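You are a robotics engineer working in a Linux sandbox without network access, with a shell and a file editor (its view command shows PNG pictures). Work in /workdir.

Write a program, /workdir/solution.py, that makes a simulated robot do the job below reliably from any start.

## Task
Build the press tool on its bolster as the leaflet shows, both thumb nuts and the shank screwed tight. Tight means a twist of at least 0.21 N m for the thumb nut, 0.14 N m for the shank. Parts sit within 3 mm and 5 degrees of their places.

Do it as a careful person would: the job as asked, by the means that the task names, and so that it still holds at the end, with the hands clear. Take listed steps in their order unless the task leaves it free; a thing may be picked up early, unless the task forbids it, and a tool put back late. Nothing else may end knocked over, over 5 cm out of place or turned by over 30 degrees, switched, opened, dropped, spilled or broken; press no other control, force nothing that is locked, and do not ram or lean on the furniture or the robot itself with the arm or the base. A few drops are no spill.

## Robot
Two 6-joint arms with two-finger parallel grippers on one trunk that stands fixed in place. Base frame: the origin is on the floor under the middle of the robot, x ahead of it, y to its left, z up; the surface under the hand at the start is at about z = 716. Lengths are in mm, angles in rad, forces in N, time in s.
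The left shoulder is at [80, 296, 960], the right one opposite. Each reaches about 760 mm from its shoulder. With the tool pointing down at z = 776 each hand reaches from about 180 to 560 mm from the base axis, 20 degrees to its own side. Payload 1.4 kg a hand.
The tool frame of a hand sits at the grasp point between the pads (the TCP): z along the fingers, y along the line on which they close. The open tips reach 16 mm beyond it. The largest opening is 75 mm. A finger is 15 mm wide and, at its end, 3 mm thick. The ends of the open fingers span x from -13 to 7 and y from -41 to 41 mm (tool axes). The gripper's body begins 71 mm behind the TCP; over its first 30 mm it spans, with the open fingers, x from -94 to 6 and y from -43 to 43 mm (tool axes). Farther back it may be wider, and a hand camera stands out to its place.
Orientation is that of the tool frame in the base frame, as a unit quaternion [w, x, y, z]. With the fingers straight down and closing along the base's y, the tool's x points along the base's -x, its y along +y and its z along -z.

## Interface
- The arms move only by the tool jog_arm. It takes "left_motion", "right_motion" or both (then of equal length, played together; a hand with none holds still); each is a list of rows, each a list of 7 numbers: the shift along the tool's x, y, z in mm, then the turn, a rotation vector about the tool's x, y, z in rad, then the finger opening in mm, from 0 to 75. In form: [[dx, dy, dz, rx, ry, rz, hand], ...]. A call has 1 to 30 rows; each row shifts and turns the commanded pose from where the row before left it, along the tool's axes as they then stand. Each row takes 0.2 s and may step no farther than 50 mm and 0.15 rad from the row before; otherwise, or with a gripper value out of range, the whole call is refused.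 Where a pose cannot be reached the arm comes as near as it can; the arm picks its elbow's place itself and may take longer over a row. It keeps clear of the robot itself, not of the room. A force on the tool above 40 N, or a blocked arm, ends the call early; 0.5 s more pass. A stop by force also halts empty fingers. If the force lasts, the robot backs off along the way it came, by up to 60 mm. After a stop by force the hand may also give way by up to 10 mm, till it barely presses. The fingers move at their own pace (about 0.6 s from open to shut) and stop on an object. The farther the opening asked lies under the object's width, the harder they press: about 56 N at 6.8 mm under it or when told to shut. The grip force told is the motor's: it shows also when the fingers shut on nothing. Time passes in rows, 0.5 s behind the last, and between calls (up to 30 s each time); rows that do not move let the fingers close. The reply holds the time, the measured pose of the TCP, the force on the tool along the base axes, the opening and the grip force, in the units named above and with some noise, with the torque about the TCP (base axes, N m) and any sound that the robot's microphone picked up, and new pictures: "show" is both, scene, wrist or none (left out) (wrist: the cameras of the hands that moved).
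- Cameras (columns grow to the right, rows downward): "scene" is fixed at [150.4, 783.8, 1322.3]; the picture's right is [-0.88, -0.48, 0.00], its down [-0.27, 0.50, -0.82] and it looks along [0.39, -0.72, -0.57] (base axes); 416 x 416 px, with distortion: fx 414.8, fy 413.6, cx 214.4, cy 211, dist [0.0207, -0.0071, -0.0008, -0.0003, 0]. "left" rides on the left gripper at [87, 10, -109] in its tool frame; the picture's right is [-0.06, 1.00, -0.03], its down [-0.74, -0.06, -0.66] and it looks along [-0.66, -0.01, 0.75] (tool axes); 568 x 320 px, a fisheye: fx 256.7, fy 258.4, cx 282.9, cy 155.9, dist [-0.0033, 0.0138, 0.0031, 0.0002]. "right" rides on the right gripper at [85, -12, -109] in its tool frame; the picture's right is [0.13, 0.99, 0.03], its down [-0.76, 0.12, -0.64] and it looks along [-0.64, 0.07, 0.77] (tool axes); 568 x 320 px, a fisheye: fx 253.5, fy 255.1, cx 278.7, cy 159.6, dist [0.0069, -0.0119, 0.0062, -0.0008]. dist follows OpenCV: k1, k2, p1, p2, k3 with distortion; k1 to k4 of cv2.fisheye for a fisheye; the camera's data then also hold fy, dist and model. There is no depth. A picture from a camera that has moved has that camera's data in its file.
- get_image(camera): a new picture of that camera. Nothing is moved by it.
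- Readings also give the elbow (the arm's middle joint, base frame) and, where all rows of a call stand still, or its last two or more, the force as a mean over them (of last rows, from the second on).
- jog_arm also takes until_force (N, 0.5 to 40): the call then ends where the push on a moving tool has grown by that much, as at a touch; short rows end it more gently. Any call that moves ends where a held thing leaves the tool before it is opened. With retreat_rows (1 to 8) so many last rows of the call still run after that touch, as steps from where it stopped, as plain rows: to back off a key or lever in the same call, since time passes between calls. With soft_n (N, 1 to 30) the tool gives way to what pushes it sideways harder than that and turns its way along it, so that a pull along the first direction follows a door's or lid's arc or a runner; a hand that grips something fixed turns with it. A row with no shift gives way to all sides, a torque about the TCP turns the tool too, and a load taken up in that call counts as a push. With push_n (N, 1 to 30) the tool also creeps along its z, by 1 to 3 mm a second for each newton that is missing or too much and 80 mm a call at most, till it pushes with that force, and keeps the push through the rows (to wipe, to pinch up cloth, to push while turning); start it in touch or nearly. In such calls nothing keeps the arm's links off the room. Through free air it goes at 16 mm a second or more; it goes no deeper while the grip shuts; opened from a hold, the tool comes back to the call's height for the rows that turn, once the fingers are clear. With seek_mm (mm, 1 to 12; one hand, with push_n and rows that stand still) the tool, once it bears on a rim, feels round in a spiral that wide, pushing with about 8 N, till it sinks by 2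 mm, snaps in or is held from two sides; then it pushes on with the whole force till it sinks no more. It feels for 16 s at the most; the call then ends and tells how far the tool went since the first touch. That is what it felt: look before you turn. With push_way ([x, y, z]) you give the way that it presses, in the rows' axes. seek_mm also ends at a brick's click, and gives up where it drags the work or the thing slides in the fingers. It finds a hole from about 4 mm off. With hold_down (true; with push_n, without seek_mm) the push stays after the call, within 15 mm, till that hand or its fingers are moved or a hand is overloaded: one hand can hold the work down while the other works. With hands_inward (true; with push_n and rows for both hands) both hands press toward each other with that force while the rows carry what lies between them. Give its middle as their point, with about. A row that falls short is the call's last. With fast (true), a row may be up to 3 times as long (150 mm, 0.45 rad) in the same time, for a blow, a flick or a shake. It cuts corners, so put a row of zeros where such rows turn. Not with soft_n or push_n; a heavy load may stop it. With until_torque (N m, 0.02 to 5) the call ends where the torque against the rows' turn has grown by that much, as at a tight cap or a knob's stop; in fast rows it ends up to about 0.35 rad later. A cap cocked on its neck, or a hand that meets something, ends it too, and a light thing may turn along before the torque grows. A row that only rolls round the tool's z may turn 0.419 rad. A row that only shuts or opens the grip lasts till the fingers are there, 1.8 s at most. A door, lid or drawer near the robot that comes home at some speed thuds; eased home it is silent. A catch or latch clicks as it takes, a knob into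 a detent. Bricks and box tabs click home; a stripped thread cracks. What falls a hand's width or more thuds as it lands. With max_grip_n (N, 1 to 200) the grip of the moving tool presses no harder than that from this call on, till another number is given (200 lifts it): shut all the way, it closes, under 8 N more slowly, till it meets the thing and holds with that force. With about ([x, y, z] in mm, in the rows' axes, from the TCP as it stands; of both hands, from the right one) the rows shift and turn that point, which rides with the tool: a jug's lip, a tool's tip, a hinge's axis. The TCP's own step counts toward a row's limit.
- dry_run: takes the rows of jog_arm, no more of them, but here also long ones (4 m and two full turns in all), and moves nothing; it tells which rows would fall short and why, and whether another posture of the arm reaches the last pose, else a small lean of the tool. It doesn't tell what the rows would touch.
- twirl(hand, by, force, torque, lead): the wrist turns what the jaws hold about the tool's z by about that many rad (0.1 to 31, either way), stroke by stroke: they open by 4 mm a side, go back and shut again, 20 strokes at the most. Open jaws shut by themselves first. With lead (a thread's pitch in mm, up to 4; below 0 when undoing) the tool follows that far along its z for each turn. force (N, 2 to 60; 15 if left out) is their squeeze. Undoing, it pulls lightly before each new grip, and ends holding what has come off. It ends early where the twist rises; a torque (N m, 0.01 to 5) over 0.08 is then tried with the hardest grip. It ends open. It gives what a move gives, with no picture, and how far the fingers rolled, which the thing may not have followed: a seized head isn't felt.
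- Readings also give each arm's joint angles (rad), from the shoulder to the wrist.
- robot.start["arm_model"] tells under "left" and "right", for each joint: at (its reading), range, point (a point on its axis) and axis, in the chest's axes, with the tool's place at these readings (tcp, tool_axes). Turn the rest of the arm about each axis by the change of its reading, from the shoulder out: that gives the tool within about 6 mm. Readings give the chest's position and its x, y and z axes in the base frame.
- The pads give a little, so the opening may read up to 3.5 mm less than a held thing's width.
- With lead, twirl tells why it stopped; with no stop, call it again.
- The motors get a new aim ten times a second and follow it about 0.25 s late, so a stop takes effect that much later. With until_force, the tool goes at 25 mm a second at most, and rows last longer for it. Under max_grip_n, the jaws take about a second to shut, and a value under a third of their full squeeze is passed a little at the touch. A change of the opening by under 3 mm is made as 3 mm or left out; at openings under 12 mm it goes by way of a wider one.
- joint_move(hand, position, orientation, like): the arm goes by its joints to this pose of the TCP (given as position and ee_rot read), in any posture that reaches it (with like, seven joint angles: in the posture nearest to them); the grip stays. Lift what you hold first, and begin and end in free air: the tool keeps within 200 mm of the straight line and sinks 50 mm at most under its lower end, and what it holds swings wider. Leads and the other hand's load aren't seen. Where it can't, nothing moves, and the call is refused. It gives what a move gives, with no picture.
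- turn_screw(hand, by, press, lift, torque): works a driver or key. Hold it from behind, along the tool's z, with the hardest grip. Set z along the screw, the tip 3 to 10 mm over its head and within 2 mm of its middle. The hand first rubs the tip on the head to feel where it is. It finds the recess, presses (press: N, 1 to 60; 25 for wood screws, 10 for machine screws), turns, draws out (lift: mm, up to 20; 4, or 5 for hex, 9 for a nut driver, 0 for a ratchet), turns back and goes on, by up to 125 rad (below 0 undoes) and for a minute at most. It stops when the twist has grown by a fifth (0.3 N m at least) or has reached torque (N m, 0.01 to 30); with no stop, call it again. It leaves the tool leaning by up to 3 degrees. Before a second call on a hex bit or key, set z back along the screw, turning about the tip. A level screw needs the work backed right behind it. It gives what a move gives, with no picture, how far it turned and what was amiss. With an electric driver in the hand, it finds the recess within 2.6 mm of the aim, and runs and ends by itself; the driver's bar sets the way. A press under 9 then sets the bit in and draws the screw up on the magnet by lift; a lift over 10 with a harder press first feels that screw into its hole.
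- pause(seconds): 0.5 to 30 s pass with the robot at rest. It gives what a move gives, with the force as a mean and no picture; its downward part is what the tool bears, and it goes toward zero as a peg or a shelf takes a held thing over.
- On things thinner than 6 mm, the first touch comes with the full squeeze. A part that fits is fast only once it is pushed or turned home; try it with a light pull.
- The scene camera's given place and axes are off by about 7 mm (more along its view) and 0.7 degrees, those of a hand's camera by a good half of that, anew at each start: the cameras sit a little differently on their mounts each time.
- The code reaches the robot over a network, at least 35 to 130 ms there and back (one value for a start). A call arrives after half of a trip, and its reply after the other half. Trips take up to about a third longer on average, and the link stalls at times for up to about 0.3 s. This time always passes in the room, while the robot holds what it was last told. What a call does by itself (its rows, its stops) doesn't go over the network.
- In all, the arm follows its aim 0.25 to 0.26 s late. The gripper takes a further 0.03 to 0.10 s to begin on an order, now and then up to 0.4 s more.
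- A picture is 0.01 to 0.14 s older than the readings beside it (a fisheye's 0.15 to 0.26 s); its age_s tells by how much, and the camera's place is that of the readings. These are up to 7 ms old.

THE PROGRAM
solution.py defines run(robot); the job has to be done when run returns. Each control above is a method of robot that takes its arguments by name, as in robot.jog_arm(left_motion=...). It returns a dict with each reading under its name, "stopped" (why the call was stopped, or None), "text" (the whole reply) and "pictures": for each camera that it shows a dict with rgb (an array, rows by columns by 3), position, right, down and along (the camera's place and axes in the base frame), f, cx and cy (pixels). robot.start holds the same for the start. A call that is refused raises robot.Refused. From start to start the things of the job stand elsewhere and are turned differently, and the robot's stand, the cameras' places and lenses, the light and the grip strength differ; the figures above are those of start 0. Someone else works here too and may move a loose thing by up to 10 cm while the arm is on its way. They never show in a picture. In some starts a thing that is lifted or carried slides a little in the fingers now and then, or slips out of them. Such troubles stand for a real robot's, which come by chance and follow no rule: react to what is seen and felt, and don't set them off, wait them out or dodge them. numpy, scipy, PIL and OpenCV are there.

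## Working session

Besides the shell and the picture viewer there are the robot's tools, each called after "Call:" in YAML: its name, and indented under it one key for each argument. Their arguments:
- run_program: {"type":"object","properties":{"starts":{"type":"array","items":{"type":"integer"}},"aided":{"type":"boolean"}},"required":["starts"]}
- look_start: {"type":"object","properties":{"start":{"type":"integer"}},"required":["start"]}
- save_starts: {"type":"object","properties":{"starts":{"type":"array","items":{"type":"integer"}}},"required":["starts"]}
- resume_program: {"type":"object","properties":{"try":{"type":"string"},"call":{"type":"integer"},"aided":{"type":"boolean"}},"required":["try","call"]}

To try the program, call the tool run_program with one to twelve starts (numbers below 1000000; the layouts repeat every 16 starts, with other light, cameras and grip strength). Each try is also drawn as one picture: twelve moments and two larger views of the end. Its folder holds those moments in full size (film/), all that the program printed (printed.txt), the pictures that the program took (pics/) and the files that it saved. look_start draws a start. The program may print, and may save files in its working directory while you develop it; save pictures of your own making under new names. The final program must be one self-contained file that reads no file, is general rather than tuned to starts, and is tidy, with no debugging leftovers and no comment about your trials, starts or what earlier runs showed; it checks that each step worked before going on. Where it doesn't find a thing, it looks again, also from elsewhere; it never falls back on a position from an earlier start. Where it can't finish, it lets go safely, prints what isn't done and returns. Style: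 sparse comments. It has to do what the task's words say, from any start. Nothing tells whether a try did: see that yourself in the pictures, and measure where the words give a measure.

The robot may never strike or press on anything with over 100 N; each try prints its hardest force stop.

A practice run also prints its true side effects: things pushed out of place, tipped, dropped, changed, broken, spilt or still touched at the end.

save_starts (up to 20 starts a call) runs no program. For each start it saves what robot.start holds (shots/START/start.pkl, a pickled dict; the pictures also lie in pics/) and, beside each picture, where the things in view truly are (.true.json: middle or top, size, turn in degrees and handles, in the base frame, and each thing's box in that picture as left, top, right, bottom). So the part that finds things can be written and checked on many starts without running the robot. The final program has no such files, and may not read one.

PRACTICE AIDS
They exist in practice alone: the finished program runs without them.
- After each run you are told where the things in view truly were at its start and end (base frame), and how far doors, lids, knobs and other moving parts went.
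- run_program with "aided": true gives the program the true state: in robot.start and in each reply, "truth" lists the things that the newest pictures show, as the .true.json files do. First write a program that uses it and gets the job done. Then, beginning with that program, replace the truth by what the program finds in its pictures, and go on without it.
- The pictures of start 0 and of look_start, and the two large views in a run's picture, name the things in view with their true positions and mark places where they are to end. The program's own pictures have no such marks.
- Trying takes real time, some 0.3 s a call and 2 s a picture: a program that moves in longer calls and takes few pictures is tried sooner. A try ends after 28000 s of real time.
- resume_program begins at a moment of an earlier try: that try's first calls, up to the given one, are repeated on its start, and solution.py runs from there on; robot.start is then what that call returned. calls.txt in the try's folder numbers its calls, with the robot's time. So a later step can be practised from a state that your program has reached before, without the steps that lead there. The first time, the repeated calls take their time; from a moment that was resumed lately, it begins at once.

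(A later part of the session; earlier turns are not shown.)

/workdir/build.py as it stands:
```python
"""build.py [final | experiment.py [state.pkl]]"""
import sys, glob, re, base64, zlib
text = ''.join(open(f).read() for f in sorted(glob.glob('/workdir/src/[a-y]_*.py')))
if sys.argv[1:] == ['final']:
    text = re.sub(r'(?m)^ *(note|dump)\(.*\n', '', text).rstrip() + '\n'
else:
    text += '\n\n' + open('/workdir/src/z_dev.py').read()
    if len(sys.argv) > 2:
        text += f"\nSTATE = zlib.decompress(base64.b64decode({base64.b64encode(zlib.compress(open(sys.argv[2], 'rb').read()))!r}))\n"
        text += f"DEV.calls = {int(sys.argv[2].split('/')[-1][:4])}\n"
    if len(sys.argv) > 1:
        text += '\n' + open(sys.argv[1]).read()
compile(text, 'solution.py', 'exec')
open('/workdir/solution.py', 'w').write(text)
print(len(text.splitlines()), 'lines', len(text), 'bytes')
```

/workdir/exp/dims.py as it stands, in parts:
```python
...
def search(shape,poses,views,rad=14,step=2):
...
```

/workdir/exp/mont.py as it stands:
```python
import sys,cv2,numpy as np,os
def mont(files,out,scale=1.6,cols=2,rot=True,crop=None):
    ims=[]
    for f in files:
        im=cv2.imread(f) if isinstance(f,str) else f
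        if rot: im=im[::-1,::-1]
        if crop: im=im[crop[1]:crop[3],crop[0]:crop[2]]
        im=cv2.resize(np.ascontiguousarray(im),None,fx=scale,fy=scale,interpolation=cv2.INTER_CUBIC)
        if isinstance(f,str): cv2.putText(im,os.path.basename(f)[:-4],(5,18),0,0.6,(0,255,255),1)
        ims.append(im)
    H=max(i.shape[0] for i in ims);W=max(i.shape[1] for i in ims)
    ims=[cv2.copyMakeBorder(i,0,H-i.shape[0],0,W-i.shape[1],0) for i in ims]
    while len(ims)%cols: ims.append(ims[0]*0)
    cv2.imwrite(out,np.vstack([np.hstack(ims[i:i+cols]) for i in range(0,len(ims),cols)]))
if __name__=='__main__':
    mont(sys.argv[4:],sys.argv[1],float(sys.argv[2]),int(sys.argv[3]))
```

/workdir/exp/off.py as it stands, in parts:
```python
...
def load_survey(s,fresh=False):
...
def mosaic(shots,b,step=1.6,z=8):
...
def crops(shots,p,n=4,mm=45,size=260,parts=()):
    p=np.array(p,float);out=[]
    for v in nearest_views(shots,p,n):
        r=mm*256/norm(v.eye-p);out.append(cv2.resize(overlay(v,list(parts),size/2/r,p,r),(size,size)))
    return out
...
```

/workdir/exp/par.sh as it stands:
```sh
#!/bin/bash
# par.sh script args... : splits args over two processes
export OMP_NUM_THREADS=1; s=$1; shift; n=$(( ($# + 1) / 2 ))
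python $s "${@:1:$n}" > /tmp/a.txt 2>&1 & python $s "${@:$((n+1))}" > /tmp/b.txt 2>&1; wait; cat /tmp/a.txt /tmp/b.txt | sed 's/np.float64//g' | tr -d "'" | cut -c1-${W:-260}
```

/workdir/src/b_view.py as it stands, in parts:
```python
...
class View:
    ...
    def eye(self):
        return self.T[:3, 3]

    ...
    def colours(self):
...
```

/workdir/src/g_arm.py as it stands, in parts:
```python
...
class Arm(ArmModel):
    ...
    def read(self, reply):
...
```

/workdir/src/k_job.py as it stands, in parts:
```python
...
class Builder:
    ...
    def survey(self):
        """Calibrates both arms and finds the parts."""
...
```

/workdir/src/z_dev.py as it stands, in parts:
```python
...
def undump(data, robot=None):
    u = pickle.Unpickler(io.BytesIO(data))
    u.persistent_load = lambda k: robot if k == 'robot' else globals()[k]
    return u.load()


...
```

```bash
cd /workdir && cat src/b_view.py; sed -n '/^class Shot/,$p' src/d_calib.py; grep -nE "^def |^class |^    def " src/a_geom.py
```

```text
# ---------------------------------------------------------------- pictures

def blur(image, sigma):
    return cv2.GaussianBlur(image, (0, 0), sigma)


class View:
    """A fisheye picture with the camera's pose T and the solids that block its sight."""

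    def __init__(self, picture, T, blockers=(), white=1.0):
        self.rgb = (np.asarray(picture["rgb"]) / white).astype(np.float32)
        self.focal = np.array([picture["f"], picture["fy"]])
        self.middle = np.array([picture["cx"], picture["cy"]])
        self.lens = np.array(picture["dist"])[3::-1]
        self.T = T
        self.blockers = list(blockers)

    @property
    def eye(self):
        return self.T[:3, 3]

    def stretch(self, angle):
        return 1 + angle ** 2 * np.polyval(self.lens, angle ** 2)

    def pixels(self, points):
        p = (points - self.eye) @ self.T[:3, :3]
        r = norm(p[..., :2]) + 1e-9
        angle = np.arctan2(r, p[..., 2]).clip(0, 1.4)
        return p[..., :2] * (angle * self.stretch(angle) / r)[..., None] * self.focal + self.middle

    def on_level(self, pixels, z=0.0):
        p = (pixels - self.middle) / self.focal
        angle = norm(p)
        for _ in range(8):
            angle = norm(p) / self.stretch(angle)
        rays = np.concatenate([unit(p) * np.sin(angle)[..., None], np.cos(angle)[..., None]], -1) @ self.T[:3, :3].T
        return self.eye + rays * ((z - self.eye[2]) / rays[..., 2])[..., None]

    def inside(self, pixels, margin=3):
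        size = np.array(self.rgb.shape[1::-1])
        framed = ((pixels > margin) & (pixels < size - 1 - margin)).all(-1)
        return framed & (norm(pixels - self.middle) < size[0] / 2 - 10 - margin)

    def sees(self, points, others=()):
        seen = self.inside(self.pixels(points))
        rays = unit(points - self.eye)
        for solids, grow in ((self.blockers, 0.9), (others, 0.0)):
            if solids and seen.any():
                ways, radii = np.array([s.centre for s in solids]) - self.eye, np.array([s.radius for s in solids])
                near = (ways ** 2).sum(1) - (rays @ ways.T) ** 2 < (radii + 2) ** 2
                for k in np.flatnonzero(near[seen].any(0)):
                    seen &= ~solids[k].hides(self.eye, points, grow)
        return seen

    def sample(self, pixels, image=None):
        pixels = np.asarray(pixels, np.float32)
        return cv2.remap(self.rgb if image is None else image, pixels[..., 0], pixels[..., 1],
                         cv2.INTER_CUBIC, borderMode=cv2.BORDER_REPLICATE)

    @cached_property
    def open_pixels(self):
        """1 where the picture shows the room rather than the hand or the lens's rim."""
        rows, cols = np.indices(self.rgb.shape[:2])
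        mask = self.inside(np.dstack([cols, rows]), 1).astype(np.uint8)
        steps = np.linspace(0, 1, 5)[:, None, None, None]
        for solid in self.blockers:
            points = (solid.points[:, None] * steps + solid.points * (1 - steps)).reshape(-1, 3)
            cv2.fillConvexPoly(mask, cv2.convexHull(self.pixels(points).round().astype(np.int32)), 0)
        return cv2.erode(mask, np.ones((7, 7))).astype(np.float32)

    @cached_property
    def colours(self):
        hue, purity, light = cv2.split(cv2.cvtColor(blur(self.rgb, 0.8) + 3, cv2.COLOR_RGB2HSV))
        wood = (hue > 12) & (hue < 65) & (purity > 0.16) & (light > 30)
        light = light / np.median(np.append(light[wood], 120))
        usual = cv2.blur(purity * wood, (61, 61)) / (cv2.blur(wood.astype(np.float32), (61, 61)) + 1e-3)
        return {"wood": wood,
                "gold": wood & (purity > usual + 0.1),
                "grey": (purity < 0.15) & (light > 0.45),
                "black": (purity < 0.25) & (light < 0.55),
                "red": ((hue < 18) | (hue > 345)) & (purity > 0.6),
                "blue": (abs(hue - 220) < 25) & (purity > 0.45),
                "green": (abs(hue - 135) < 40) & (purity > 0.28)}

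    @cached_property
    def grain(self):
        """Edge strength from 0 to 1, as a vector at twice the angle of the edge's normal."""
        smooth, light = blur(self.rgb, 0.7), 8 * (norm(blur(self.rgb, 2)) + 30)[..., None]
        across, down = cv2.Sobel(smooth, -1, 1, 0) / light, cv2.Sobel(smooth, -1, 0, 1) / light
        doubled = np.dstack([(across ** 2 - down ** 2).sum(-1), 2 * (across * down).sum(-1)])
        return blur(doubled / (norm(doubled) + 0.04 ** 2)[..., None], 0.8)

    def without_edges(self, outlines):
        """A copy of the view that is blind to the hands and to the edges along known outlines."""
        view = copy.copy(self)
        view.grain = self.grain * self.open_pixels[..., None]
        for points, tangents in outlines:
            ends = np.stack([self.pixels(points + reach * tangents) for reach in (-1.5, 1.5)], 1)
            cv2.polylines(view.grain, list((16 * ends).round().astype(np.int32)), False, 0, 2, cv2.LINE_8, 4)
        return view

    def shows(self, colour, pixels):
        return self.sample(pixels, self.colours[colour].astype(np.float32))

    def agreement(self, points, tangents, shifts):
        """How well an outline follows the picture's edges, summed over its points, for each shift."""
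        if not len(points):
            return np.zeros(len(shifts))
        across, down = self.normals(points, tangents)[1].T
        doubled = np.column_stack([across ** 2 - down ** 2, 2 * across * down])
        return (self.sample(self.pixels(points + shifts[:, None]), self.grain) * doubled).sum((1, 2))

    def plan(self, corner, shape, z=0.0, step=1.0):
        """The picture laid onto a level grid (rows along x), and where that is valid."""
        coarse = np.indices((shape[0] // 4, shape[1] // 4)) * 4 + 1.5
        points = np.dstack([corner[0] + coarse[0] * step, corner[1] + coarse[1] * step, 0 * coarse[0] + z])
        pixels = cv2.resize(self.pixels(points).astype(np.float32), shape[::-1], interpolation=cv2.INTER_LINEAR)
        laid = self.sample(pixels, np.dstack([self.rgb, self.open_pixels]))
        return laid[..., :3].clip(0, 255), laid[..., 3] > 0.9

    def normals(self, points, tangents):
        pixels = self.pixels(points)
        along = unit(self.pixels(points + 0.1 * tangents) - pixels)
        return pixels, along[..., ::-1] * [1, -1]

    def edges(self, pixels, normals, reach):
        """How far along each normal the likeliest edge lies, and how far to trust it."""
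        steps = np.arange(-int(2 * reach) - 3, int(2 * reach) + 4) / 2
        line = pixels[:, None] + steps[:, None] * normals[:, None]
        aside = 0.6 * normals[:, None, ::-1] * [1, -1]
        colour = (self.sample(line + aside) + self.sample(line - aside)) / 2
        change = norm(colour[:, 4:] + colour[:, 3:-1] - colour[:, 1:-3] - colour[:, :-4]) / 1.5
        change /= norm(colour).mean(1, keepdims=True) + 30
        before, here, after = change[:, :-2], change[:, 1:-1], change[:, 2:]
        merit = np.sqrt(here) * ((here >= before) & (here > after)) * np.exp(-0.7 * (steps[3:-3] / reach) ** 2)
        best = np.arange(len(pixels)), merit.argmax(1)
        bend = np.maximum(2 * here[best] - before[best] - after[best], 1e-6)
        where = steps[3:-3][best[1]] + (0.25 * (after[best] - before[best]) / bend).clip(-0.5, 0.5)
        ahead, behind = norm(colour[:, 6:])[best], norm(colour[:, :-6])[best]
        glare = 0.33 * (ahead - behind) / (ahead + behind + 1)  # the bright side spills over the dark one
        return where + glare, ((here[best] - 0.04) / 0.16).clip(0, 1) * (merit[best] > 0)


def fit_outlines(outlines, spread, reaches=(4, 3, 2, 1.5, 1.5)):
    """Fits parameters of zero mean and the given spread to the edges in pictures.

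    outlines(x) lists (view, points, tangents, points as a function of x) for what is in sight at x.
    Returns x, its covariance and the share of the outline that lies on edges.
    """
    spread = np.array(spread, float)
    x = np.zeros(len(spread))
    prior = np.diag(spread ** -2)
    information, share = prior, 0.0
    for reach in reaches:
        slopes, misses, trusts = [], [], []
        for view, points, tangents, model in outlines(x):
            if len(points):
                pixels, normals = view.normals(points, tangents)
                miss, trust = view.edges(pixels, normals, reach)
                moved = view.pixels(np.array([model(x + d) for d in np.diag(spread * 1e-3)]))
                slopes.append(((moved - pixels) * normals).sum(-1).T / (spread * 1e-3))
                misses.append(miss)
                trusts.append(trust)
        if not slopes:
            return x, inv(prior), 0.0
        J, miss, trust = np.vstack(slopes), np.concatenate(misses), np.concatenate(trusts)
        step = 0 * x
        for width in np.linspace(reach, 0.3 * reach, 5):
            weight = 2 * trust / (1 + ((miss - J @ step) / width) ** 2) ** 2
            information = (J.T * weight) @ J + prior
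            step = solve(information, (J.T * weight) @ miss - prior @ x)
        x = x + step
        share = np.mean(np.minimum(2 * trust, 1) * (abs(miss - J @ step) < 0.8))
    return x, inv(information), share


class Shot(View):
    """A hand camera's picture with the arm's state when it was taken."""

    def __init__(self, picture, arm, q, lead, gap, other_hand=()):
        super().__init__(picture, None, white=arm.white)
        self.arm, self.q, self.lead, self.gap, self.other_hand = arm, q, lead, gap, list(other_hand)
        self.wobble = arm.bias.copy()
        self.settle()

    @cached_property
    def knots(self):
        return find_knots(self)

    def settle(self):
        T, self.slopes = self.arm.true_pose(self.q, self.lead, slopes=True)
        self.tool = nudged(T, self.wobble[:3], self.wobble[3:])
        self.T = self.tool @ self.arm.mount
        self.blockers = [solid.at(self.tool) for solid in self.arm.hand(self.gap)] + self.other_hand

    def move(self, motion):
        self.wobble = offset(self.arm.true_pose(self.q, self.lead, slopes=True)[0], motion @ self.tool)
        self.arm.bias = self.wobble.copy()
        self.settle()

    def sightings(self, which, marks, width):
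        """Weighted pixel misses of knots, and their slopes by the tool's pose and by the marks."""
        marks = np.column_stack([marks, np.zeros(len(marks))])
        pixels = self.pixels(marks)
        miss = self.knots[which] - pixels
        weight = (3 / (1 + (norm(miss) / width) ** 2))[:, None]
        by_mark = np.stack([(self.pixels(marks + 0.01 * e) - pixels) * 100 * weight for e in np.eye(3)], -1)
        by_pose = np.concatenate([-by_mark, cross(by_mark, (marks - self.tool[:3, 3])[:, None])], -1)
        return (miss * weight).ravel(), by_pose.reshape(-1, 6), by_mark[..., :2]


def adjust(shots, links, rounds, width):
    """Bundle adjustment of the arms' errors and the linked knots; returns the knots' places."""
    arms = list(dict.fromkeys(shot.arm for shot in shots))
    places = np.vstack([shot.on_level(shot.knots)[:, :2] for shot in shots])
    graph = sparse.coo_matrix((np.ones(len(links)), np.array(links).T), (len(places),) * 2)
    label = connected_components(graph, directed=False)[1]
    kept = np.flatnonzero(np.bincount(label) >= 2)
    marks = np.array([np.median(places[label == k], 0) for k in kept])
    labels = np.split(label, np.cumsum([len(shot.knots) for shot in shots])[:-1])
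    n = ERROR_MEAN.size
    spread = np.concatenate([ERROR_SPREAD.ravel()] * len(arms) + [WOBBLE] * len(shots) + [np.full(marks.size, 50)])
    first_shot, first_mark = n * len(arms), len(spread) - marks.size
    for narrow in np.geomspace(width, 0.6, rounds):
        state = np.concatenate([(arm.error - ERROR_MEAN).ravel() for arm in arms]
                               + [shot.wobble for shot in shots] + [np.zeros(marks.size)])
        H, g = np.diag(spread ** -2), -state / spread ** 2
        for k, (shot, seen) in enumerate(zip(shots, labels)):
            which = np.flatnonzero(np.isin(seen, kept))
            index = np.searchsorted(kept, seen[which])
            miss, by_pose, by_mark = shot.sightings(which, marks[index], narrow)
            J = np.zeros((len(miss), len(spread)))
            J[:, n * arms.index(shot.arm):][:, :n] = by_pose @ shot.slopes
            J[:, first_shot + 6 * k:][:, :6] = by_pose
            for row, m in enumerate(index):
                J[2 * row:2 * row + 2, first_mark + 2 * m:][:, :2] = by_mark[row]
            H, g = H + J.T @ J, g + J.T @ miss
        step = solve(H, g)
        marks += step[first_mark:].reshape(-1, 2)
        for k, arm in enumerate(arms):
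            arm.error += step[n * k:][:n].reshape(-1, 6)
        for k, shot in enumerate(shots):
            shot.wobble += step[first_shot + 6 * k:][:6]
            shot.settle()
    covariance = inv(H[:first_mark, :first_mark])
    for k, arm in enumerate(arms):
        arm.error_cov = covariance[n * k:, n * k:][:n, :n]
    return marks


def calibrate(shots):
    """Calibrates the arms on their pictures; returns the map of knots."""
    first = np.cumsum([0] + [len(shot.knots) for shot in shots])
    places = [shot.on_level(shot.knots)[:, :2].copy() for shot in shots]
    links = [(first[a] + i, first[b] + j) for a in range(len(shots)) for b in range(a)
             for i, j in match_spots(places[a], places[b])]
    if len(links) < 30:
        raise Trouble("the bench shows too few marks to calibrate on")
    adjust(shots, links, 12, 25)
    places = [shot.on_level(shot.knots)[:, :2].copy() for shot in shots]
    links += [(first[a] + i, first[b] + j) for a in range(len(shots)) for b in range(a)
              if shots[a].arm is not shots[b].arm for i, j in match_spots(places[a], places[b])]
    marks = adjust(shots, links, 8, 25)
    for radius in (3, 2, 1.5):
        tree = cKDTree(np.vstack([shot.on_level(shot.knots) for shot in shots]))
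        marks = adjust(shots, sorted(tree.query_pairs(radius)), 4, radius)
    return marks


def locate(shot, marks, slack=1.0):
    """Refines a shot's pose on the map of knots; unless slack is raised, its arm's model learns from it."""
    arm = shot.arm
    own = np.diag((WOBBLE * slack) ** 2)
    prior = inv(shot.slopes @ arm.error_cov @ shot.slopes.T + own)
    tree, which = cKDTree(marks), []
    for radius in (7, 5, 3, 2, 1.5, 1.5):
        gap, nearest = tree.query(shot.on_level(shot.knots)[:, :2])
        which = np.flatnonzero(gap < radius)
        miss, J, _ = shot.sightings(which, marks[nearest[which]], 0.4 * radius)
        shot.wobble += solve(J.T @ J + prior, J.T @ miss - prior @ shot.wobble)
        shot.settle()
    if slack == 1 and len(which) >= 6:
        gain = arm.error_cov @ shot.slopes.T @ prior
        learnt = gain @ shot.wobble
        arm.error += learnt.reshape(-1, 6)
        arm.error_cov = arm.error_cov - gain @ (inv(prior) - inv(J.T @ J + prior)) @ gain.T
        shot.wobble -= shot.slopes @ learnt
    arm.bias = shot.wobble.copy()
    return len(which)


21:class Trouble(Exception):
27:def norm(v):
31:def unit(v):
35:def cross(a, b):
39:def wrap(angle, period=2 * np.pi):
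43:def rot(v):
47:def rotvec(R):
51:def quat_matrix(q):
56:def frame(p=(0, 0, 0), R=np.eye(3)):
62:def carry(T, points):
66:def nudged(T, shift=(0, 0, 0), turn=(0, 0, 0), about=None):
73:def offset(A, B):
78:def heading(v):
82:def spokes(count, start=0.0):
87:def segment(a, b, step):
94:def corners(xs, ys, zs):
98:class Solid:
101:    def __init__(self, points, planes=None):
107:    def at(self, T):
111:    def distance(self, points):
114:    def hides(self, eye, points, grow=0.0):
```

```bash
cd /workdir && cat > exp/e33.py <<'E'
def experiment(robot):
    job=Builder(robot)
    job.survey()
E
python build.py exp/e33.py && cat > exp/t31.py <<'E'
from off import *
for s in map(int,sys.argv[1:]):
    t=time.time();load_survey(s,True);print(s,time.time()-t)
E
cd exp && (nohup ./par.sh t31.py 0 1 2 3 4 5 6 7 8 9 10 11 > /tmp/regen.txt 2>&1 &) ; sleep 5
```

```text
1980 lines 99779 bytes
```

Call:
run_program:
  starts: [96,97,98,100,102,104,108,109,110,111]

```text
start 96: the program ran to its end; ended at 95 s after 75 calls; force stops 0; side effects: none; picture: runs/030_start96/film.png
truly, at the start (base frame, mm): guide pillar middle [561.0, 391.0, 766.0], turned -12.0 degrees; long dowel middle [549.0, 296.0, 747.0], turned 9.0 degrees; brass spacer middle [502.0, 198.0, 721.0], turned 85.0 degrees; pillar spring middle [385.0, 346.0, 737.0], turned 147.0 degrees; bronze guide bush middle [458.0, 400.0, 727.0], turned 145.0 degrees; guide pillar middle [555.0, 344.0, 766.0], turned 171.0 degrees; long dowel middle [544.0, 248.0, 747.0], turned 20.0 degrees; brass spacer middle [310.0, 27.0, 721.0], turned 138.0 degrees; pillar spring middle [711.0, 332.0, 737.0], turned -89.0 degrees; bronze guide bush middle [360.0, 144.0, 727.0], turned 112.0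 degrees; die plate middle [333.0, -245.0, 723.0], turned -152.0 degrees; stripper plate middle [581.0, 2.0, 721.0], turned 153.0 degrees; punch plate middle [585.0, -277.0, 738.0], turned 27.0 degrees; thin punch middle [395.0, -62.0, 738.0], turned -150.0 degrees; thick punch middle [430.0, 337.0, 738.0], turned 84.0 degrees; thin punch middle [647.0, 344.0, 738.0], turned -115.0 degrees
truly, at the end (base frame, mm): guide pillar middle [561.0, 391.0, 766.0], turned -12.0 degrees; long dowel middle [549.0, 296.0, 747.0], turned 9.0 degrees; brass spacer middle [502.0, 198.0, 721.0], turned 85.0 degrees; pillar spring middle [385.0, 346.0, 737.0], turned 147.0 degrees; bronze guide bush middle [458.0, 400.0, 727.0], turned 145.0 degrees; guide pillar middle [555.0, 344.0, 766.0], turned 171.0 degrees; long dowel middle [544.0, 248.0, 747.0], turned 20.0 degrees; brass spacer middle [310.0, 27.0, 721.0], turned 138.0 degrees; pillar spring middle [711.0, 332.0, 737.0], turned -89.0 degrees; bronze guide bush middle [360.0, 144.0, 727.0], turned 112.0 degrees; die plate middle [333.0, -245.0, 723.0], turned -152.0 degrees; stripper plate middle [581.0, 2.0, 721.0], turned 153.0 degrees; punch plate middle [585.0, -277.0, 738.0], turned 27.0 degrees; thin punch middle [395.0, -62.0, 738.0], turned -150.0 degrees; thick punch middle [430.0, 337.0, 738.0], turned 84.0 degrees; thin punch middle [647.0, 344.0, 738.0], turned -115.0 degrees

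start 97: the program ran to its end; ended at 96 s after 75 calls; force stops 0; side effects: none; picture: runs/030_start97/film.png
truly, at the start (base frame, mm): guide pillar middle [437.0, 401.0, 777.0], turned -110.0 degrees; long dowel middle [452.0, 301.0, 756.0], turned -36.0 degrees; brass spacer middle [346.0, 458.0, 729.0], turned 178.0 degrees; pillar spring middle [460.0, 102.0, 745.0], turned -177.0 degrees; bronze guide bush middle [178.0, 532.0, 736.0], turned -171.0 degrees; guide pillar middle [445.0, 351.0, 777.0], turned 96.0 degrees; long dowel middle [459.0, 251.0, 756.0], turned 140.0 degrees; brass spacer middle [251.0, 40.0, 729.0], turned -151.0 degrees; pillar spring middle [536.0, 471.0, 745.0], turned -113.0 degrees; bronze guide bush middle [263.0, 267.0, 736.0], turned 142.0 degrees; die plate middle [608.0, -225.0, 731.0], turned 29.0 degrees; stripper plate middle [295.0, -287.0, 729.0], turned 137.0 degrees; punch plate middle [421.0, -216.0, 747.0], turned -76.0 degrees; thin punch middle [539.0, 50.0, 747.0], turned 48.0 degrees; thick punch middle [500.0, 213.0, 747.0], turned -43.0 degrees; thin punch middle [512.0, 19.0, 747.0], turned -95.0 degrees
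truly, at the end (base frame, mm): guide pillar middle [437.0, 401.0, 777.0], turned -110.0 degrees; long dowel middle [452.0, 301.0, 756.0], turned -36.0 degrees; brass spacer middle [346.0, 458.0, 729.0], turned 178.0 degrees; pillar spring middle [460.0, 102.0, 745.0], turned -177.0 degrees; bronze guide bush middle [178.0, 532.0, 736.0], turned -171.0 degrees; guide pillar middle [445.0, 351.0, 777.0], turned 96.0 degrees; long dowel middle [459.0, 251.0, 756.0], turned 140.0 degrees; brass spacer middle [251.0, 40.0, 729.0], turned -151.0 degrees; pillar spring middle [536.0, 471.0, 745.0], turned -113.0 degrees; bronze guide bush middle [263.0, 267.0, 736.0], turned 142.0 degrees; die plate middle [608.0, -225.0, 731.0], turned 29.0 degrees; stripper plate middle [295.0, -287.0, 729.0], turned 137.0 degrees; punch plate middle [421.0, -216.0, 747.0], turned -76.0 degrees; thin punch middle [539.0, 50.0, 747.0], turned 48.0 degrees; thick punch middle [500.0, 213.0, 747.0], turned -43.0 degrees; thin punch middle [512.0, 19.0, 747.0], turned -95.0 degrees

start 98: the program ran to its end; ended at 97 s after 75 calls; force stops 0; side effects: none; picture: runs/030_start98/film.png
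truly, at the start (base frame, mm): guide pillar middle [607.0, 237.0, 779.0], turned -81.0 degrees; long dowel middle [624.0, 138.0, 759.0], turned -122.0 degrees; brass spacer middle [656.0, 32.0, 732.0], turned 73.0 degrees; pillar spring middle [785.0, 249.0, 748.0], turned -27.0 degrees; bronze guide bush middle [389.0, 130.0, 738.0], turned -163.0 degrees; guide pillar middle [615.0, 188.0, 779.0], turned 110.0 degrees; long dowel middle [633.0, 88.0, 759.0], turned 67.0 degrees; brass spacer middle [726.0, 150.0, 732.0], turned -97.0 degrees; pillar spring middle [515.0, 275.0, 748.0], turned 73.0 degrees; bronze guide bush middle [427.0, 295.0, 738.0], turned -71.0 degrees; die plate middle [384.0, 29.0, 733.0], turned -88.0 degrees; stripper plate middle [388.0, -497.0, 732.0], turned 174.0 degrees; punch plate middle [560.0, -398.0, 750.0], turned 135.0 degrees; thin punch middle [534.0, 346.0, 750.0], turned 41.0 degrees; thick punch middle [569.0, -268.0, 750.0], turned 59.0 degrees; thin punch middle [455.0, 78.0, 750.0], turned -87.0 degrees
truly, at the end (base frame, mm): guide pillar middle [607.0, 237.0, 779.0], turned -81.0 degrees; long dowel middle [624.0, 138.0, 759.0], turned -122.0 degrees; brass spacer middle [656.0, 32.0, 732.0], turned 73.0 degrees; pillar spring middle [785.0, 249.0, 748.0], turned -27.0 degrees; bronze guide bush middle [389.0, 130.0, 738.0], turned -163.0 degrees; guide pillar middle [615.0, 188.0, 779.0], turned 110.0 degrees; long dowel middle [633.0, 88.0, 759.0], turned 67.0 degrees; brass spacer middle [726.0, 150.0, 732.0], turned -97.0 degrees; bronze guide bush middle [427.0, 295.0, 738.0], turned -71.0 degrees; die plate middle [384.0, 29.0, 733.0], turned -88.0 degrees; stripper plate middle [388.0, -497.0, 732.0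], turned 174.0 degrees; punch plate middle [560.0, -398.0, 750.0], turned 135.0 degrees; thick punch middle [569.0, -268.0, 750.0], turned 59.0 degrees; thin punch middle [455.0, 78.0, 750.0], turned -87.0 degrees; head plate middle [392.0, -330.0, 733.0], turned -144.0 degrees; thumb nut middle [408.0, 219.0, 734.0], turned 149.0 degrees

start 100: the program ran to its end; ended at 93 s after 75 calls; force stops 0; side effects: none; picture: runs/030_start100/film.png
truly, at the start (base frame, mm): guide pillar middle [507.0, 326.0, 781.0], turned 103.0 degrees; long dowel middle [531.0, 230.0, 761.0], turned -5.0 degrees; brass spacer middle [306.0, 307.0, 734.0], turned 15.0 degrees; pillar spring middle [395.0, 218.0, 750.0], turned 110.0 degrees; bronze guide bush middle [614.0, 245.0, 741.0], turned -174.0 degrees; guide pillar middle [519.0, 278.0, 781.0], turned -12.0 degrees; long dowel middle [543.0, 181.0, 761.0], turned -149.0 degrees; brass spacer middle [327.0, 137.0, 734.0], turned -74.0 degrees; pillar spring middle [498.0, 416.0, 750.0], turned -62.0 degrees; bronze guide bush middle [493.0, 481.0, 741.0], turned 152.0 degrees; die plate middle [360.0, -355.0, 736.0], turned 52.0 degrees; stripper plate middle [353.0, -45.0, 734.0], turned 78.0 degrees; punch plate middle [550.0, -315.0, 752.0], turned 91.0 degrees; thin punch middle [389.0, 151.0, 752.0], turned 168.0 degrees; thick punch middle [600.0, 31.0, 752.0], turned 157.0 degrees; thin punch middle [359.0, 434.0, 752.0], turned -21.0 degrees
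truly, at the end (base frame, mm): brass spacer middle [306.0, 307.0, 734.0], turned 15.0 degrees; pillar spring middle [395.0, 218.0, 750.0], turned 110.0 degrees; long dowel middle [543.0, 181.0, 761.0], turned -149.0 degrees; brass spacer middle [327.0, 137.0, 734.0], turned -74.0 degrees; pillar spring middle [498.0, 416.0, 750.0], turned -62.0 degrees; bronze guide bush middle [493.0, 481.0, 741.0], turned 152.0 degrees; die plate middle [360.0, -355.0, 736.0], turned 52.0 degrees; stripper plate middle [353.0, -45.0, 734.0], turned 78.0 degrees; punch plate middle [550.0, -315.0, 752.0], turned 91.0 degrees; thin punch middle [389.0, 151.0, 752.0], turned 168.0 degrees; thick punch middle [600.0, 31.0, 752.0], turned 157.0 degrees; thin punch middle [359.0, 434.0, 752.0], turned -21.0 degrees; head plate middle [394.0, -169.0, 735.0], turned 20.0 degrees; thumb nut middle [308.0, 210.0, 737.0], turned -150.0 degrees; thumb nut middle [633.0, 70.0, 737.0], turned -79.0 degrees

start 102: the program ran to its end; ended at 94 s after 75 calls; force stops 0; side effects: none; picture: runs/030_start102/film.png
truly, at the start (base frame, mm): guide pillar middle [519.0, 447.0, 773.0], turned -132.0 degrees; long dowel middle [498.0, 345.0, 752.0], turned -138.0 degrees; brass spacer middle [332.0, 108.0, 724.0], turned 53.0 degrees; pillar spring middle [679.0, 373.0, 741.0], turned 130.0 degrees; bronze guide bush middle [315.0, 353.0, 731.0], turned -144.0 degrees; guide pillar middle [508.0, 396.0, 773.0], turned 174.0 degrees; long dowel middle [488.0, 294.0, 752.0], turned 57.0 degrees; brass spacer middle [649.0, 193.0, 724.0], turned -9.0 degrees; pillar spring middle [382.0, 204.0, 741.0], turned -80.0 degrees; bronze guide bush middle [412.0, 490.0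, 731.0], turned 101.0 degrees; die plate middle [426.0, -260.0, 726.0], turned 37.0 degrees; stripper plate middle [549.0, -133.0, 724.0], turned 108.0 degrees; punch plate middle [640.0, -286.0, 743.0], turned -162.0 degrees; thin punch middle [429.0, 160.0, 743.0], turned 70.0 degrees; thick punch middle [470.0, 171.0, 743.0], turned -135.0 degrees; thin punch middle [595.0, -3.0, 743.0], turned -89.0 degrees
truly, at the end (base frame, mm): guide pillar middle [519.0, 447.0, 773.0], turned -132.0 degrees; long dowel middle [498.0, 345.0, 752.0], turned -138.0 degrees; brass spacer middle [332.0, 108.0, 724.0], turned 53.0 degrees; pillar spring middle [679.0, 373.0, 741.0], turned 130.0 degrees; bronze guide bush middle [315.0, 353.0, 731.0], turned -144.0 degrees; guide pillar middle [508.0, 396.0, 773.0], turned 174.0 degrees; long dowel middle [488.0, 294.0, 752.0], turned 57.0 degrees; brass spacer middle [649.0, 193.0, 724.0], turned -9.0 degrees; pillar spring middle [382.0, 204.0, 741.0], turned -80.0 degrees; bronze guide bush middle [412.0, 490.0, 731.0], turned 101.0 degrees; die plate middle [426.0, -260.0, 726.0], turned 37.0 degrees; stripper plate middle [549.0, -133.0, 724.0], turned 108.0 degrees; punch plate middle [640.0, -286.0, 743.0], turned -162.0 degrees; thin punch middle [429.0, 160.0, 743.0], turned 70.0 degrees; thick punch middle [470.0, 171.0, 743.0], turned -135.0 degrees; thin punch middle [595.0, -3.0, 743.0], turned -89.0 degrees

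start 104: the program ran to its end; ended at 95 s after 75 calls; force stops 0; side effects: none; picture: runs/030_start104/film.png
truly, at the start (base frame, mm): guide pillar middle [520.0, 477.0, 774.0], turned 55.0 degrees; long dowel middle [553.0, 382.0, 753.0], turned 124.0 degrees; brass spacer middle [419.0, 247.0, 726.0], turned 8.0 degrees; pillar spring middle [320.0, 302.0, 742.0], turned -35.0 degrees; bronze guide bush middle [477.0, 587.0, 733.0], turned 17.0 degrees; guide pillar middle [537.0, 430.0, 774.0], turned -20.0 degrees; long dowel middle [570.0, 334.0, 753.0], turned -113.0 degrees; brass spacer middle [327.0, 175.0, 726.0], turned 101.0 degrees; pillar spring middle [360.0, 601.0, 742.0], turned 154.0 degrees; bronze guide bush middle [635.0, 271.0, 733.0], turned -80.0 degrees; die plate middle [416.0, -24.0, 728.0], turned 25.0 degrees; stripper plate middle [369.0, 89.0, 726.0], turned 94.0 degrees; punch plate middle [526.0, -211.0, 744.0], turned -147.0 degrees; thin punch middle [628.0, 193.0, 744.0], turned -129.0 degrees; thick punch middle [372.0, 467.0, 744.0], turned -41.0 degrees; thin punch middle [596.0, 261.0, 744.0], turned -112.0 degrees
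truly, at the end (base frame, mm): guide pillar middle [520.0, 477.0, 774.0], turned 55.0 degrees; long dowel middle [553.0, 382.0, 753.0], turned 124.0 degrees; brass spacer middle [419.0, 247.0, 726.0], turned 8.0 degrees; pillar spring middle [320.0, 302.0, 742.0], turned -35.0 degrees; bronze guide bush middle [477.0, 587.0, 733.0], turned 17.0 degrees; guide pillar middle [537.0, 430.0, 774.0], turned -20.0 degrees; brass spacer middle [327.0, 175.0, 726.0], turned 101.0 degrees; pillar spring middle [360.0, 601.0, 742.0], turned 154.0 degrees; bronze guide bush middle [635.0, 271.0, 733.0], turned -80.0 degrees; die plate middle [416.0, -24.0, 728.0], turned 25.0 degrees; stripper plate middle [369.0, 89.0, 726.0], turned 94.0 degrees; punch plate middle [526.0, -211.0, 744.0], turned -147.0 degrees; thin punch middle [628.0, 193.0, 744.0], turned -129.0 degrees; thick punch middle [372.0, 467.0, 744.0], turned -41.0 degrees; thin punch middle [596.0, 261.0, 744.0], turned -112.0 degrees; head plate middle [568.0, -47.0, 727.0], turned 87.0 degrees

start 108: the program ran to its end; ended at 93 s after 75 calls; force stops 0; side effects: none; picture: runs/030_start108/film.png
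truly, at the start (base frame, mm): guide pillar middle [576.0, 404.0, 778.0], turned -110.0 degrees; long dowel middle [557.0, 305.0, 758.0], turned -58.0 degrees; brass spacer middle [666.0, 455.0, 731.0], turned -174.0 degrees; pillar spring middle [477.0, 515.0, 747.0], turned 59.0 degrees; bronze guide bush middle [527.0, 184.0, 738.0], turned -83.0 degrees; guide pillar middle [567.0, 355.0, 778.0], turned -68.0 degrees; long dowel middle [547.0, 256.0, 758.0], turned 170.0 degrees; brass spacer middle [408.0, 285.0, 731.0], turned -89.0 degrees; pillar spring middle [407.0, 21.0, 747.0], turned 176.0 degrees; bronze guide bush middle [454.0, 325.0, 738.0], turned -150.0 degrees; die plate middle [427.0, -378.0, 733.0], turned 107.0 degrees; stripper plate middle [388.0, -134.0, 731.0], turned 38.0 degrees; punch plate middle [589.0, -190.0, 749.0], turned -133.0 degrees; thin punch middle [415.0, 134.0, 749.0], turned -87.0 degrees; thick punch middle [422.0, 470.0, 749.0], turned -72.0 degrees; thin punch middle [688.0, 332.0, 749.0], turned 101.0 degrees
truly, at the end (base frame, mm): guide pillar middle [576.0, 404.0, 778.0], turned -110.0 degrees; long dowel middle [557.0, 305.0, 758.0], turned -58.0 degrees; brass spacer middle [666.0, 455.0, 731.0], turned -174.0 degrees; pillar spring middle [477.0, 515.0, 747.0], turned 59.0 degrees; bronze guide bush middle [527.0, 184.0, 738.0], turned -83.0 degrees; guide pillar middle [567.0, 355.0, 778.0], turned -68.0 degrees; long dowel middle [547.0, 256.0, 758.0], turned 170.0 degrees; brass spacer middle [408.0, 285.0, 731.0], turned -89.0 degrees; pillar spring middle [407.0, 21.0, 747.0], turned 176.0 degrees; bronze guide bush middle [454.0, 325.0, 738.0], turned -150.0 degrees; die plate middle [427.0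, -378.0, 733.0], turned 107.0 degrees; stripper plate middle [388.0, -134.0, 731.0], turned 38.0 degrees; punch plate middle [589.0, -190.0, 749.0], turned -133.0 degrees; thin punch middle [415.0, 134.0, 749.0], turned -87.0 degrees; thick punch middle [422.0, 470.0, 749.0], turned -72.0 degrees; thin punch middle [688.0, 332.0, 749.0], turned 101.0 degrees

start 109: the program ran to its end; ended at 94 s after 75 calls; force stops 0; side effects: none; picture: runs/030_start109/film.png
truly, at the start (base frame, mm): guide pillar middle [517.0, 265.0, 777.0], turned 30.0 degrees; long dowel middle [516.0, 163.0, 757.0], turned -60.0 degrees; brass spacer middle [515.0, 400.0, 729.0], turned -10.0 degrees; pillar spring middle [365.0, 188.0, 746.0], turned 94.0 degrees; bronze guide bush middle [323.0, 12.0, 736.0], turned -129.0 degrees; guide pillar middle [516.0, 214.0, 777.0], turned 147.0 degrees; long dowel middle [516.0, 112.0, 757.0], turned 117.0 degrees; brass spacer middle [442.0, 58.0, 729.0], turned 160.0 degrees; pillar spring middle [531.0, 53.0, 746.0], turned -81.0 degrees; bronze guide bush middle [312.0, 266.0, 736.0], turned -30.0 degrees; die plate middle [632.0, -258.0, 731.0], turned -101.0 degrees; stripper plate middle [427.0, -279.0, 729.0], turned -77.0 degrees; punch plate middle [520.0, -269.0, 748.0], turned 100.0 degrees; thin punch middle [574.0, -107.0, 748.0], turned -147.0 degrees; thick punch middle [343.0, 346.0, 748.0], turned -36.0 degrees; thin punch middle [395.0, 156.0, 748.0], turned -149.0 degrees
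truly, at the end (base frame, mm): guide pillar middle [517.0, 265.0, 777.0], turned 30.0 degrees; long dowel middle [516.0, 163.0, 757.0], turned -60.0 degrees; brass spacer middle [515.0, 400.0, 729.0], turned -10.0 degrees; pillar spring middle [365.0, 188.0, 746.0], turned 94.0 degrees; bronze guide bush middle [323.0, 12.0, 736.0], turned -129.0 degrees; guide pillar middle [516.0, 214.0, 777.0], turned 147.0 degrees; long dowel middle [516.0, 112.0, 757.0], turned 117.0 degrees; brass spacer middle [442.0, 58.0, 729.0], turned 160.0 degrees; pillar spring middle [531.0, 53.0, 746.0], turned -81.0 degrees; bronze guide bush middle [312.0, 266.0, 736.0], turned -30.0 degrees; die plate middle [632.0, -258.0, 731.0], turned -101.0 degrees; stripper plate middle [427.0, -279.0, 729.0], turned -77.0 degrees; punch plate middle [520.0, -269.0, 748.0], turned 100.0 degrees; thin punch middle [574.0, -107.0, 748.0], turned -147.0 degrees; thick punch middle [343.0, 346.0, 748.0], turned -36.0 degrees; thin punch middle [395.0, 156.0, 748.0], turned -149.0 degrees

start 110: the program ran to its end; ended at 98 s after 75 calls; force stops 0; side effects: none; picture: runs/030_start110/film.png
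truly, at the start (base frame, mm): guide pillar middle [493.0, 224.0, 771.0], turned -176.0 degrees; long dowel middle [475.0, 124.0, 750.0], turned -8.0 degrees; brass spacer middle [227.0, 262.0, 723.0], turned -73.0 degrees; pillar spring middle [309.0, -82.0, 740.0], turned -100.0 degrees; bronze guide bush middle [374.0, 166.0, 730.0], turned -71.0 degrees; guide pillar middle [484.0, 174.0, 771.0], turned -118.0 degrees; long dowel middle [466.0, 74.0, 750.0], turned 155.0 degrees; brass spacer middle [511.0, 362.0, 723.0], turned 22.0 degrees; pillar spring middle [566.0, 261.0, 740.0], turned 141.0 degrees; bronze guide bush middle [342.0, 266.0, 730.0], turned 168.0 degrees; die plate middle [577.0, -356.0, 725.0], turned 43.0 degrees; stripper plate middle [539.0, 4.0, 723.0], turned -47.0 degrees; punch plate middle [441.0, -320.0, 742.0], turned -109.0 degrees; thin punch middle [321.0, 97.0, 742.0], turned 48.0 degrees; thick punch middle [321.0, 16.0, 742.0], turned 118.0 degrees; thin punch middle [580.0, 135.0, 742.0], turned 2.0 degrees
truly, at the end (base frame, mm): guide pillar middle [493.0, 224.0, 771.0], turned -176.0 degrees; long dowel middle [475.0, 124.0, 750.0], turned -8.0 degrees; brass spacer middle [227.0, 262.0, 723.0], turned -73.0 degrees; pillar spring middle [309.0, -82.0, 740.0], turned -100.0 degrees; bronze guide bush middle [374.0, 166.0, 730.0], turned -71.0 degrees; guide pillar middle [484.0, 174.0, 771.0], turned -118.0 degrees; long dowel middle [466.0, 74.0, 750.0], turned 155.0 degrees; brass spacer middle [511.0, 362.0, 723.0], turned 22.0 degrees; pillar spring middle [566.0, 261.0, 740.0], turned 141.0 degrees; bronze guide bush middle [342.0, 266.0, 730.0], turned 168.0 degrees; die plate middle [577.0, -356.0, 725.0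], turned 43.0 degrees; stripper plate middle [539.0, 4.0, 723.0], turned -47.0 degrees; punch plate middle [441.0, -320.0, 742.0], turned -109.0 degrees; thin punch middle [321.0, 97.0, 742.0], turned 48.0 degrees; thick punch middle [321.0, 16.0, 742.0], turned 118.0 degrees; thin punch middle [580.0, 135.0, 742.0], turned 2.0 degrees

start 111: the program ran to its end; ended at 93 s after 75 calls; force stops 0; side effects: none; picture: runs/030_start111/film.png
truly, at the start (base frame, mm): guide pillar middle [439.0, 413.0, 764.0], turned -127.0 degrees; long dowel middle [434.0, 314.0, 745.0], turned -81.0 degrees; brass spacer middle [546.0, 321.0, 718.0], turned -140.0 degrees; pillar spring middle [339.0, 595.0, 734.0], turned -68.0 degrees; bronze guide bush middle [205.0, 583.0, 725.0], turned -14.0 degrees; guide pillar middle [436.0, 363.0, 764.0], turned -42.0 degrees; long dowel middle [432.0, 264.0, 745.0], turned 31.0 degrees; brass spacer middle [273.0, -22.0, 718.0], turned -116.0 degrees; pillar spring middle [257.0, 388.0, 734.0], turned -72.0 degrees; bronze guide bush middle [200.0, 394.0, 725.0], turned -133.0 degrees; die plate middle [260.0, 77.0, 720.0], turned 129.0 degrees; stripper plate middle [361.0, -137.0, 718.0], turned -8.0 degrees; punch plate middle [501.0, -177.0, 736.0], turned 54.0 degrees; thin punch middle [249.0, 199.0, 736.0], turned -171.0 degrees; thick punch middle [185.0, 283.0, 736.0], turned -44.0 degrees; thin punch middle [469.0, 577.0, 736.0], turned 125.0 degrees
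truly, at the end (base frame, mm): guide pillar middle [439.0, 413.0, 764.0], turned -127.0 degrees; long dowel middle [434.0, 314.0, 745.0], turned -81.0 degrees; brass spacer middle [546.0, 321.0, 718.0], turned -140.0 degrees; pillar spring middle [339.0, 595.0, 734.0], turned -68.0 degrees; bronze guide bush middle [205.0, 583.0, 725.0], turned -14.0 degrees; guide pillar middle [436.0, 363.0, 764.0], turned -42.0 degrees; long dowel middle [432.0, 264.0, 745.0], turned 31.0 degrees; brass spacer middle [273.0, -22.0, 718.0], turned -116.0 degrees; pillar spring middle [257.0, 388.0, 734.0], turned -72.0 degrees; bronze guide bush middle [200.0, 394.0, 725.0], turned -133.0 degrees; die plate middle [260.0, 77.0, 720.0], turned 129.0 degrees; stripper plate middle [361.0, -137.0, 718.0], turned -8.0 degrees; punch plate middle [501.0, -177.0, 736.0], turned 54.0 degrees; thin punch middle [249.0, 199.0, 736.0], turned -171.0 degrees; thick punch middle [185.0, 283.0, 736.0], turned -44.0 degrees; thin punch middle [469.0, 577.0, 736.0], turned 125.0 degrees
```

```bash
cd /workdir; cat /tmp/regen.txt | tr '\n' ' ' | cut -c1-300; for s in 96 97 98 100 102 104 108 109 110 111; do echo "$s $(grep SURVEY runs/030_start$s/log.txt | cut -d']' -f2-) | low: $(grep cand runs/030_start$s/log.txt | python -c "
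import sys,re
for l in sys.stdin:
    m=re.search(r'cand (.*?) (-?[0-9.]+) \[(.*)\] (\w+) (\w+)',l);n,e,p,ok,v=m.groups();e=float(e);p=','.join(x.strip('.') for x in p.split()[:2])
    if ok=='True' and e<0.36: print(n,e,p,end='; ')
    if ok=='False' and (e>0.3 or v=='True' and e>0.1): print('('+n,e,p,v[0]+')',end='; ')
")"; done
```

```text
0 4.672724962234497 1 4.690489053726196 2 4.339127063751221 3 4.309943199157715 4 4.5541605949401855 5 4.499615430831909 6 4.962911367416382 7 4.642995595932007 8 4.660193920135498 9 5.268893480300903 10 4.622371673583984 11 4.5239434242248535 
96  SURVEY 0.93 [] | low: (thin punch 0.37 426,337 F); (spacer 0.34 359,146 F); shank 0.23 422,262; 
97  SURVEY 0.97 [] | low: (thin punch 0.41 494,213 F); (bush 0.34 249,39 T); shank 0.28 308,20; (spacer 0.24 172,530 T); (shank 0.17 146,337 T); (shank 0.15 155,193 T); (shank 0.13 143,363 T); 
98  SURVEY 0.97 [] | low: (thin punch 0.4 567,-275 F); shank 0.33 379,-100; 
100  SURVEY 0.96 [] | low: (thin punch 0.43 600,24 F); shank 0.32 553,345; spacer 0.23 310,305; spacer 0.21 329,135; 
102  SURVEY 1.00 ['spacer'] | low: (thin punch 0.36 472,174 F); bush 0.34 317,357; shank 0.27 595,179; bush 0.21 412,494; spacer 0.19 651,199; 
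104  SURVEY 0.97 ['shank'] | low: (thin punch 0.47 369,466 F); 
108  SURVEY 0.97 [] | low: (thin punch 0.32 411,481 F); shank 0.28 425,424; 
109  SURVEY 0.98 [] | low: (thin punch 0.35 336,341 F); (spacer 0.31 313,15 F); (thick punch 0.31 566,-110 F); shank 0.26 585,116; (spacer 0.24 304,265 T); 
110  SURVEY 0.97 [] | low: (bolster 0.27 146,334 T); (bolster 0.24 143,395 T); (die plate 0.21 161,386 T); (die plate 0.19 163,361 T); (bolster 0.14 144,439 T); (thin punch 0.37 320,22 F); shank 0.31 377,330; 
111  SURVEY 0.95 [] | low: (head plate 0.48 258,76 T); (thin punch 0.37 185,282 F); thin punch 0.33 467,576; shank 0.28 472,318; (shank 0.13 144,372 T); 
```

```bash
cd /workdir && cat >> exp/off.py <<'E'
def survey_of(s):
    """(arms, shots, marks) of a start: from the newest survey dump, else the 006 cache"""
    f=sorted(glob.glob(f'/workdir/runs/0[3-9]?_start{s}/*_survey.pkl'))
    if f:
        job,shots=undump(open(f[-1],'rb').read());return job.arms,shots,job.bench.marks,job.bench
    arms,shots,marks,truth=load_survey(s)
    for a in arms:
        a.__class__=Arm;a.sign=1 if a.side=='left' else -1;a.held=None;a.grasp=np.eye(4)
    arms[0].partner,arms[1].partner=arms[::-1]
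    return arms,shots,marks,None
E
cat > exp/t32.py <<'E'
from off import *
ims=[]
for s,p in [(102,(334,112,5)),(102,(412,494,10)),(100,(329,135,5)),(111,(258,76,7)),(100,(553,345,10))]:
    arms,shots,marks,b=survey_of(s)
    c=crops(shots,p,3,45 if s!=111 else 80,200)
    for v in shots: v.__dict__['rgb0']=v.rgb; k='gold' if s!=111 and p[0]!=553 else 'grey'; v.colours; v.rgb=np.dstack([v.colours[k]*255.]*3).astype(np.float32)
    c+=crops(shots,p,3,45 if s!=111 else 80,200)
    ims.append(np.hstack(c))
cv2.imwrite('/workdir/pics/v1.png',np.vstack(ims))
arms,shots,marks,b=survey_of(104);cv2.imwrite('/workdir/pics/v2.png',mosaic(shots,b))
E
cd exp; OMP_NUM_THREADS=1 python t32.py
```

```text
(no output)
```

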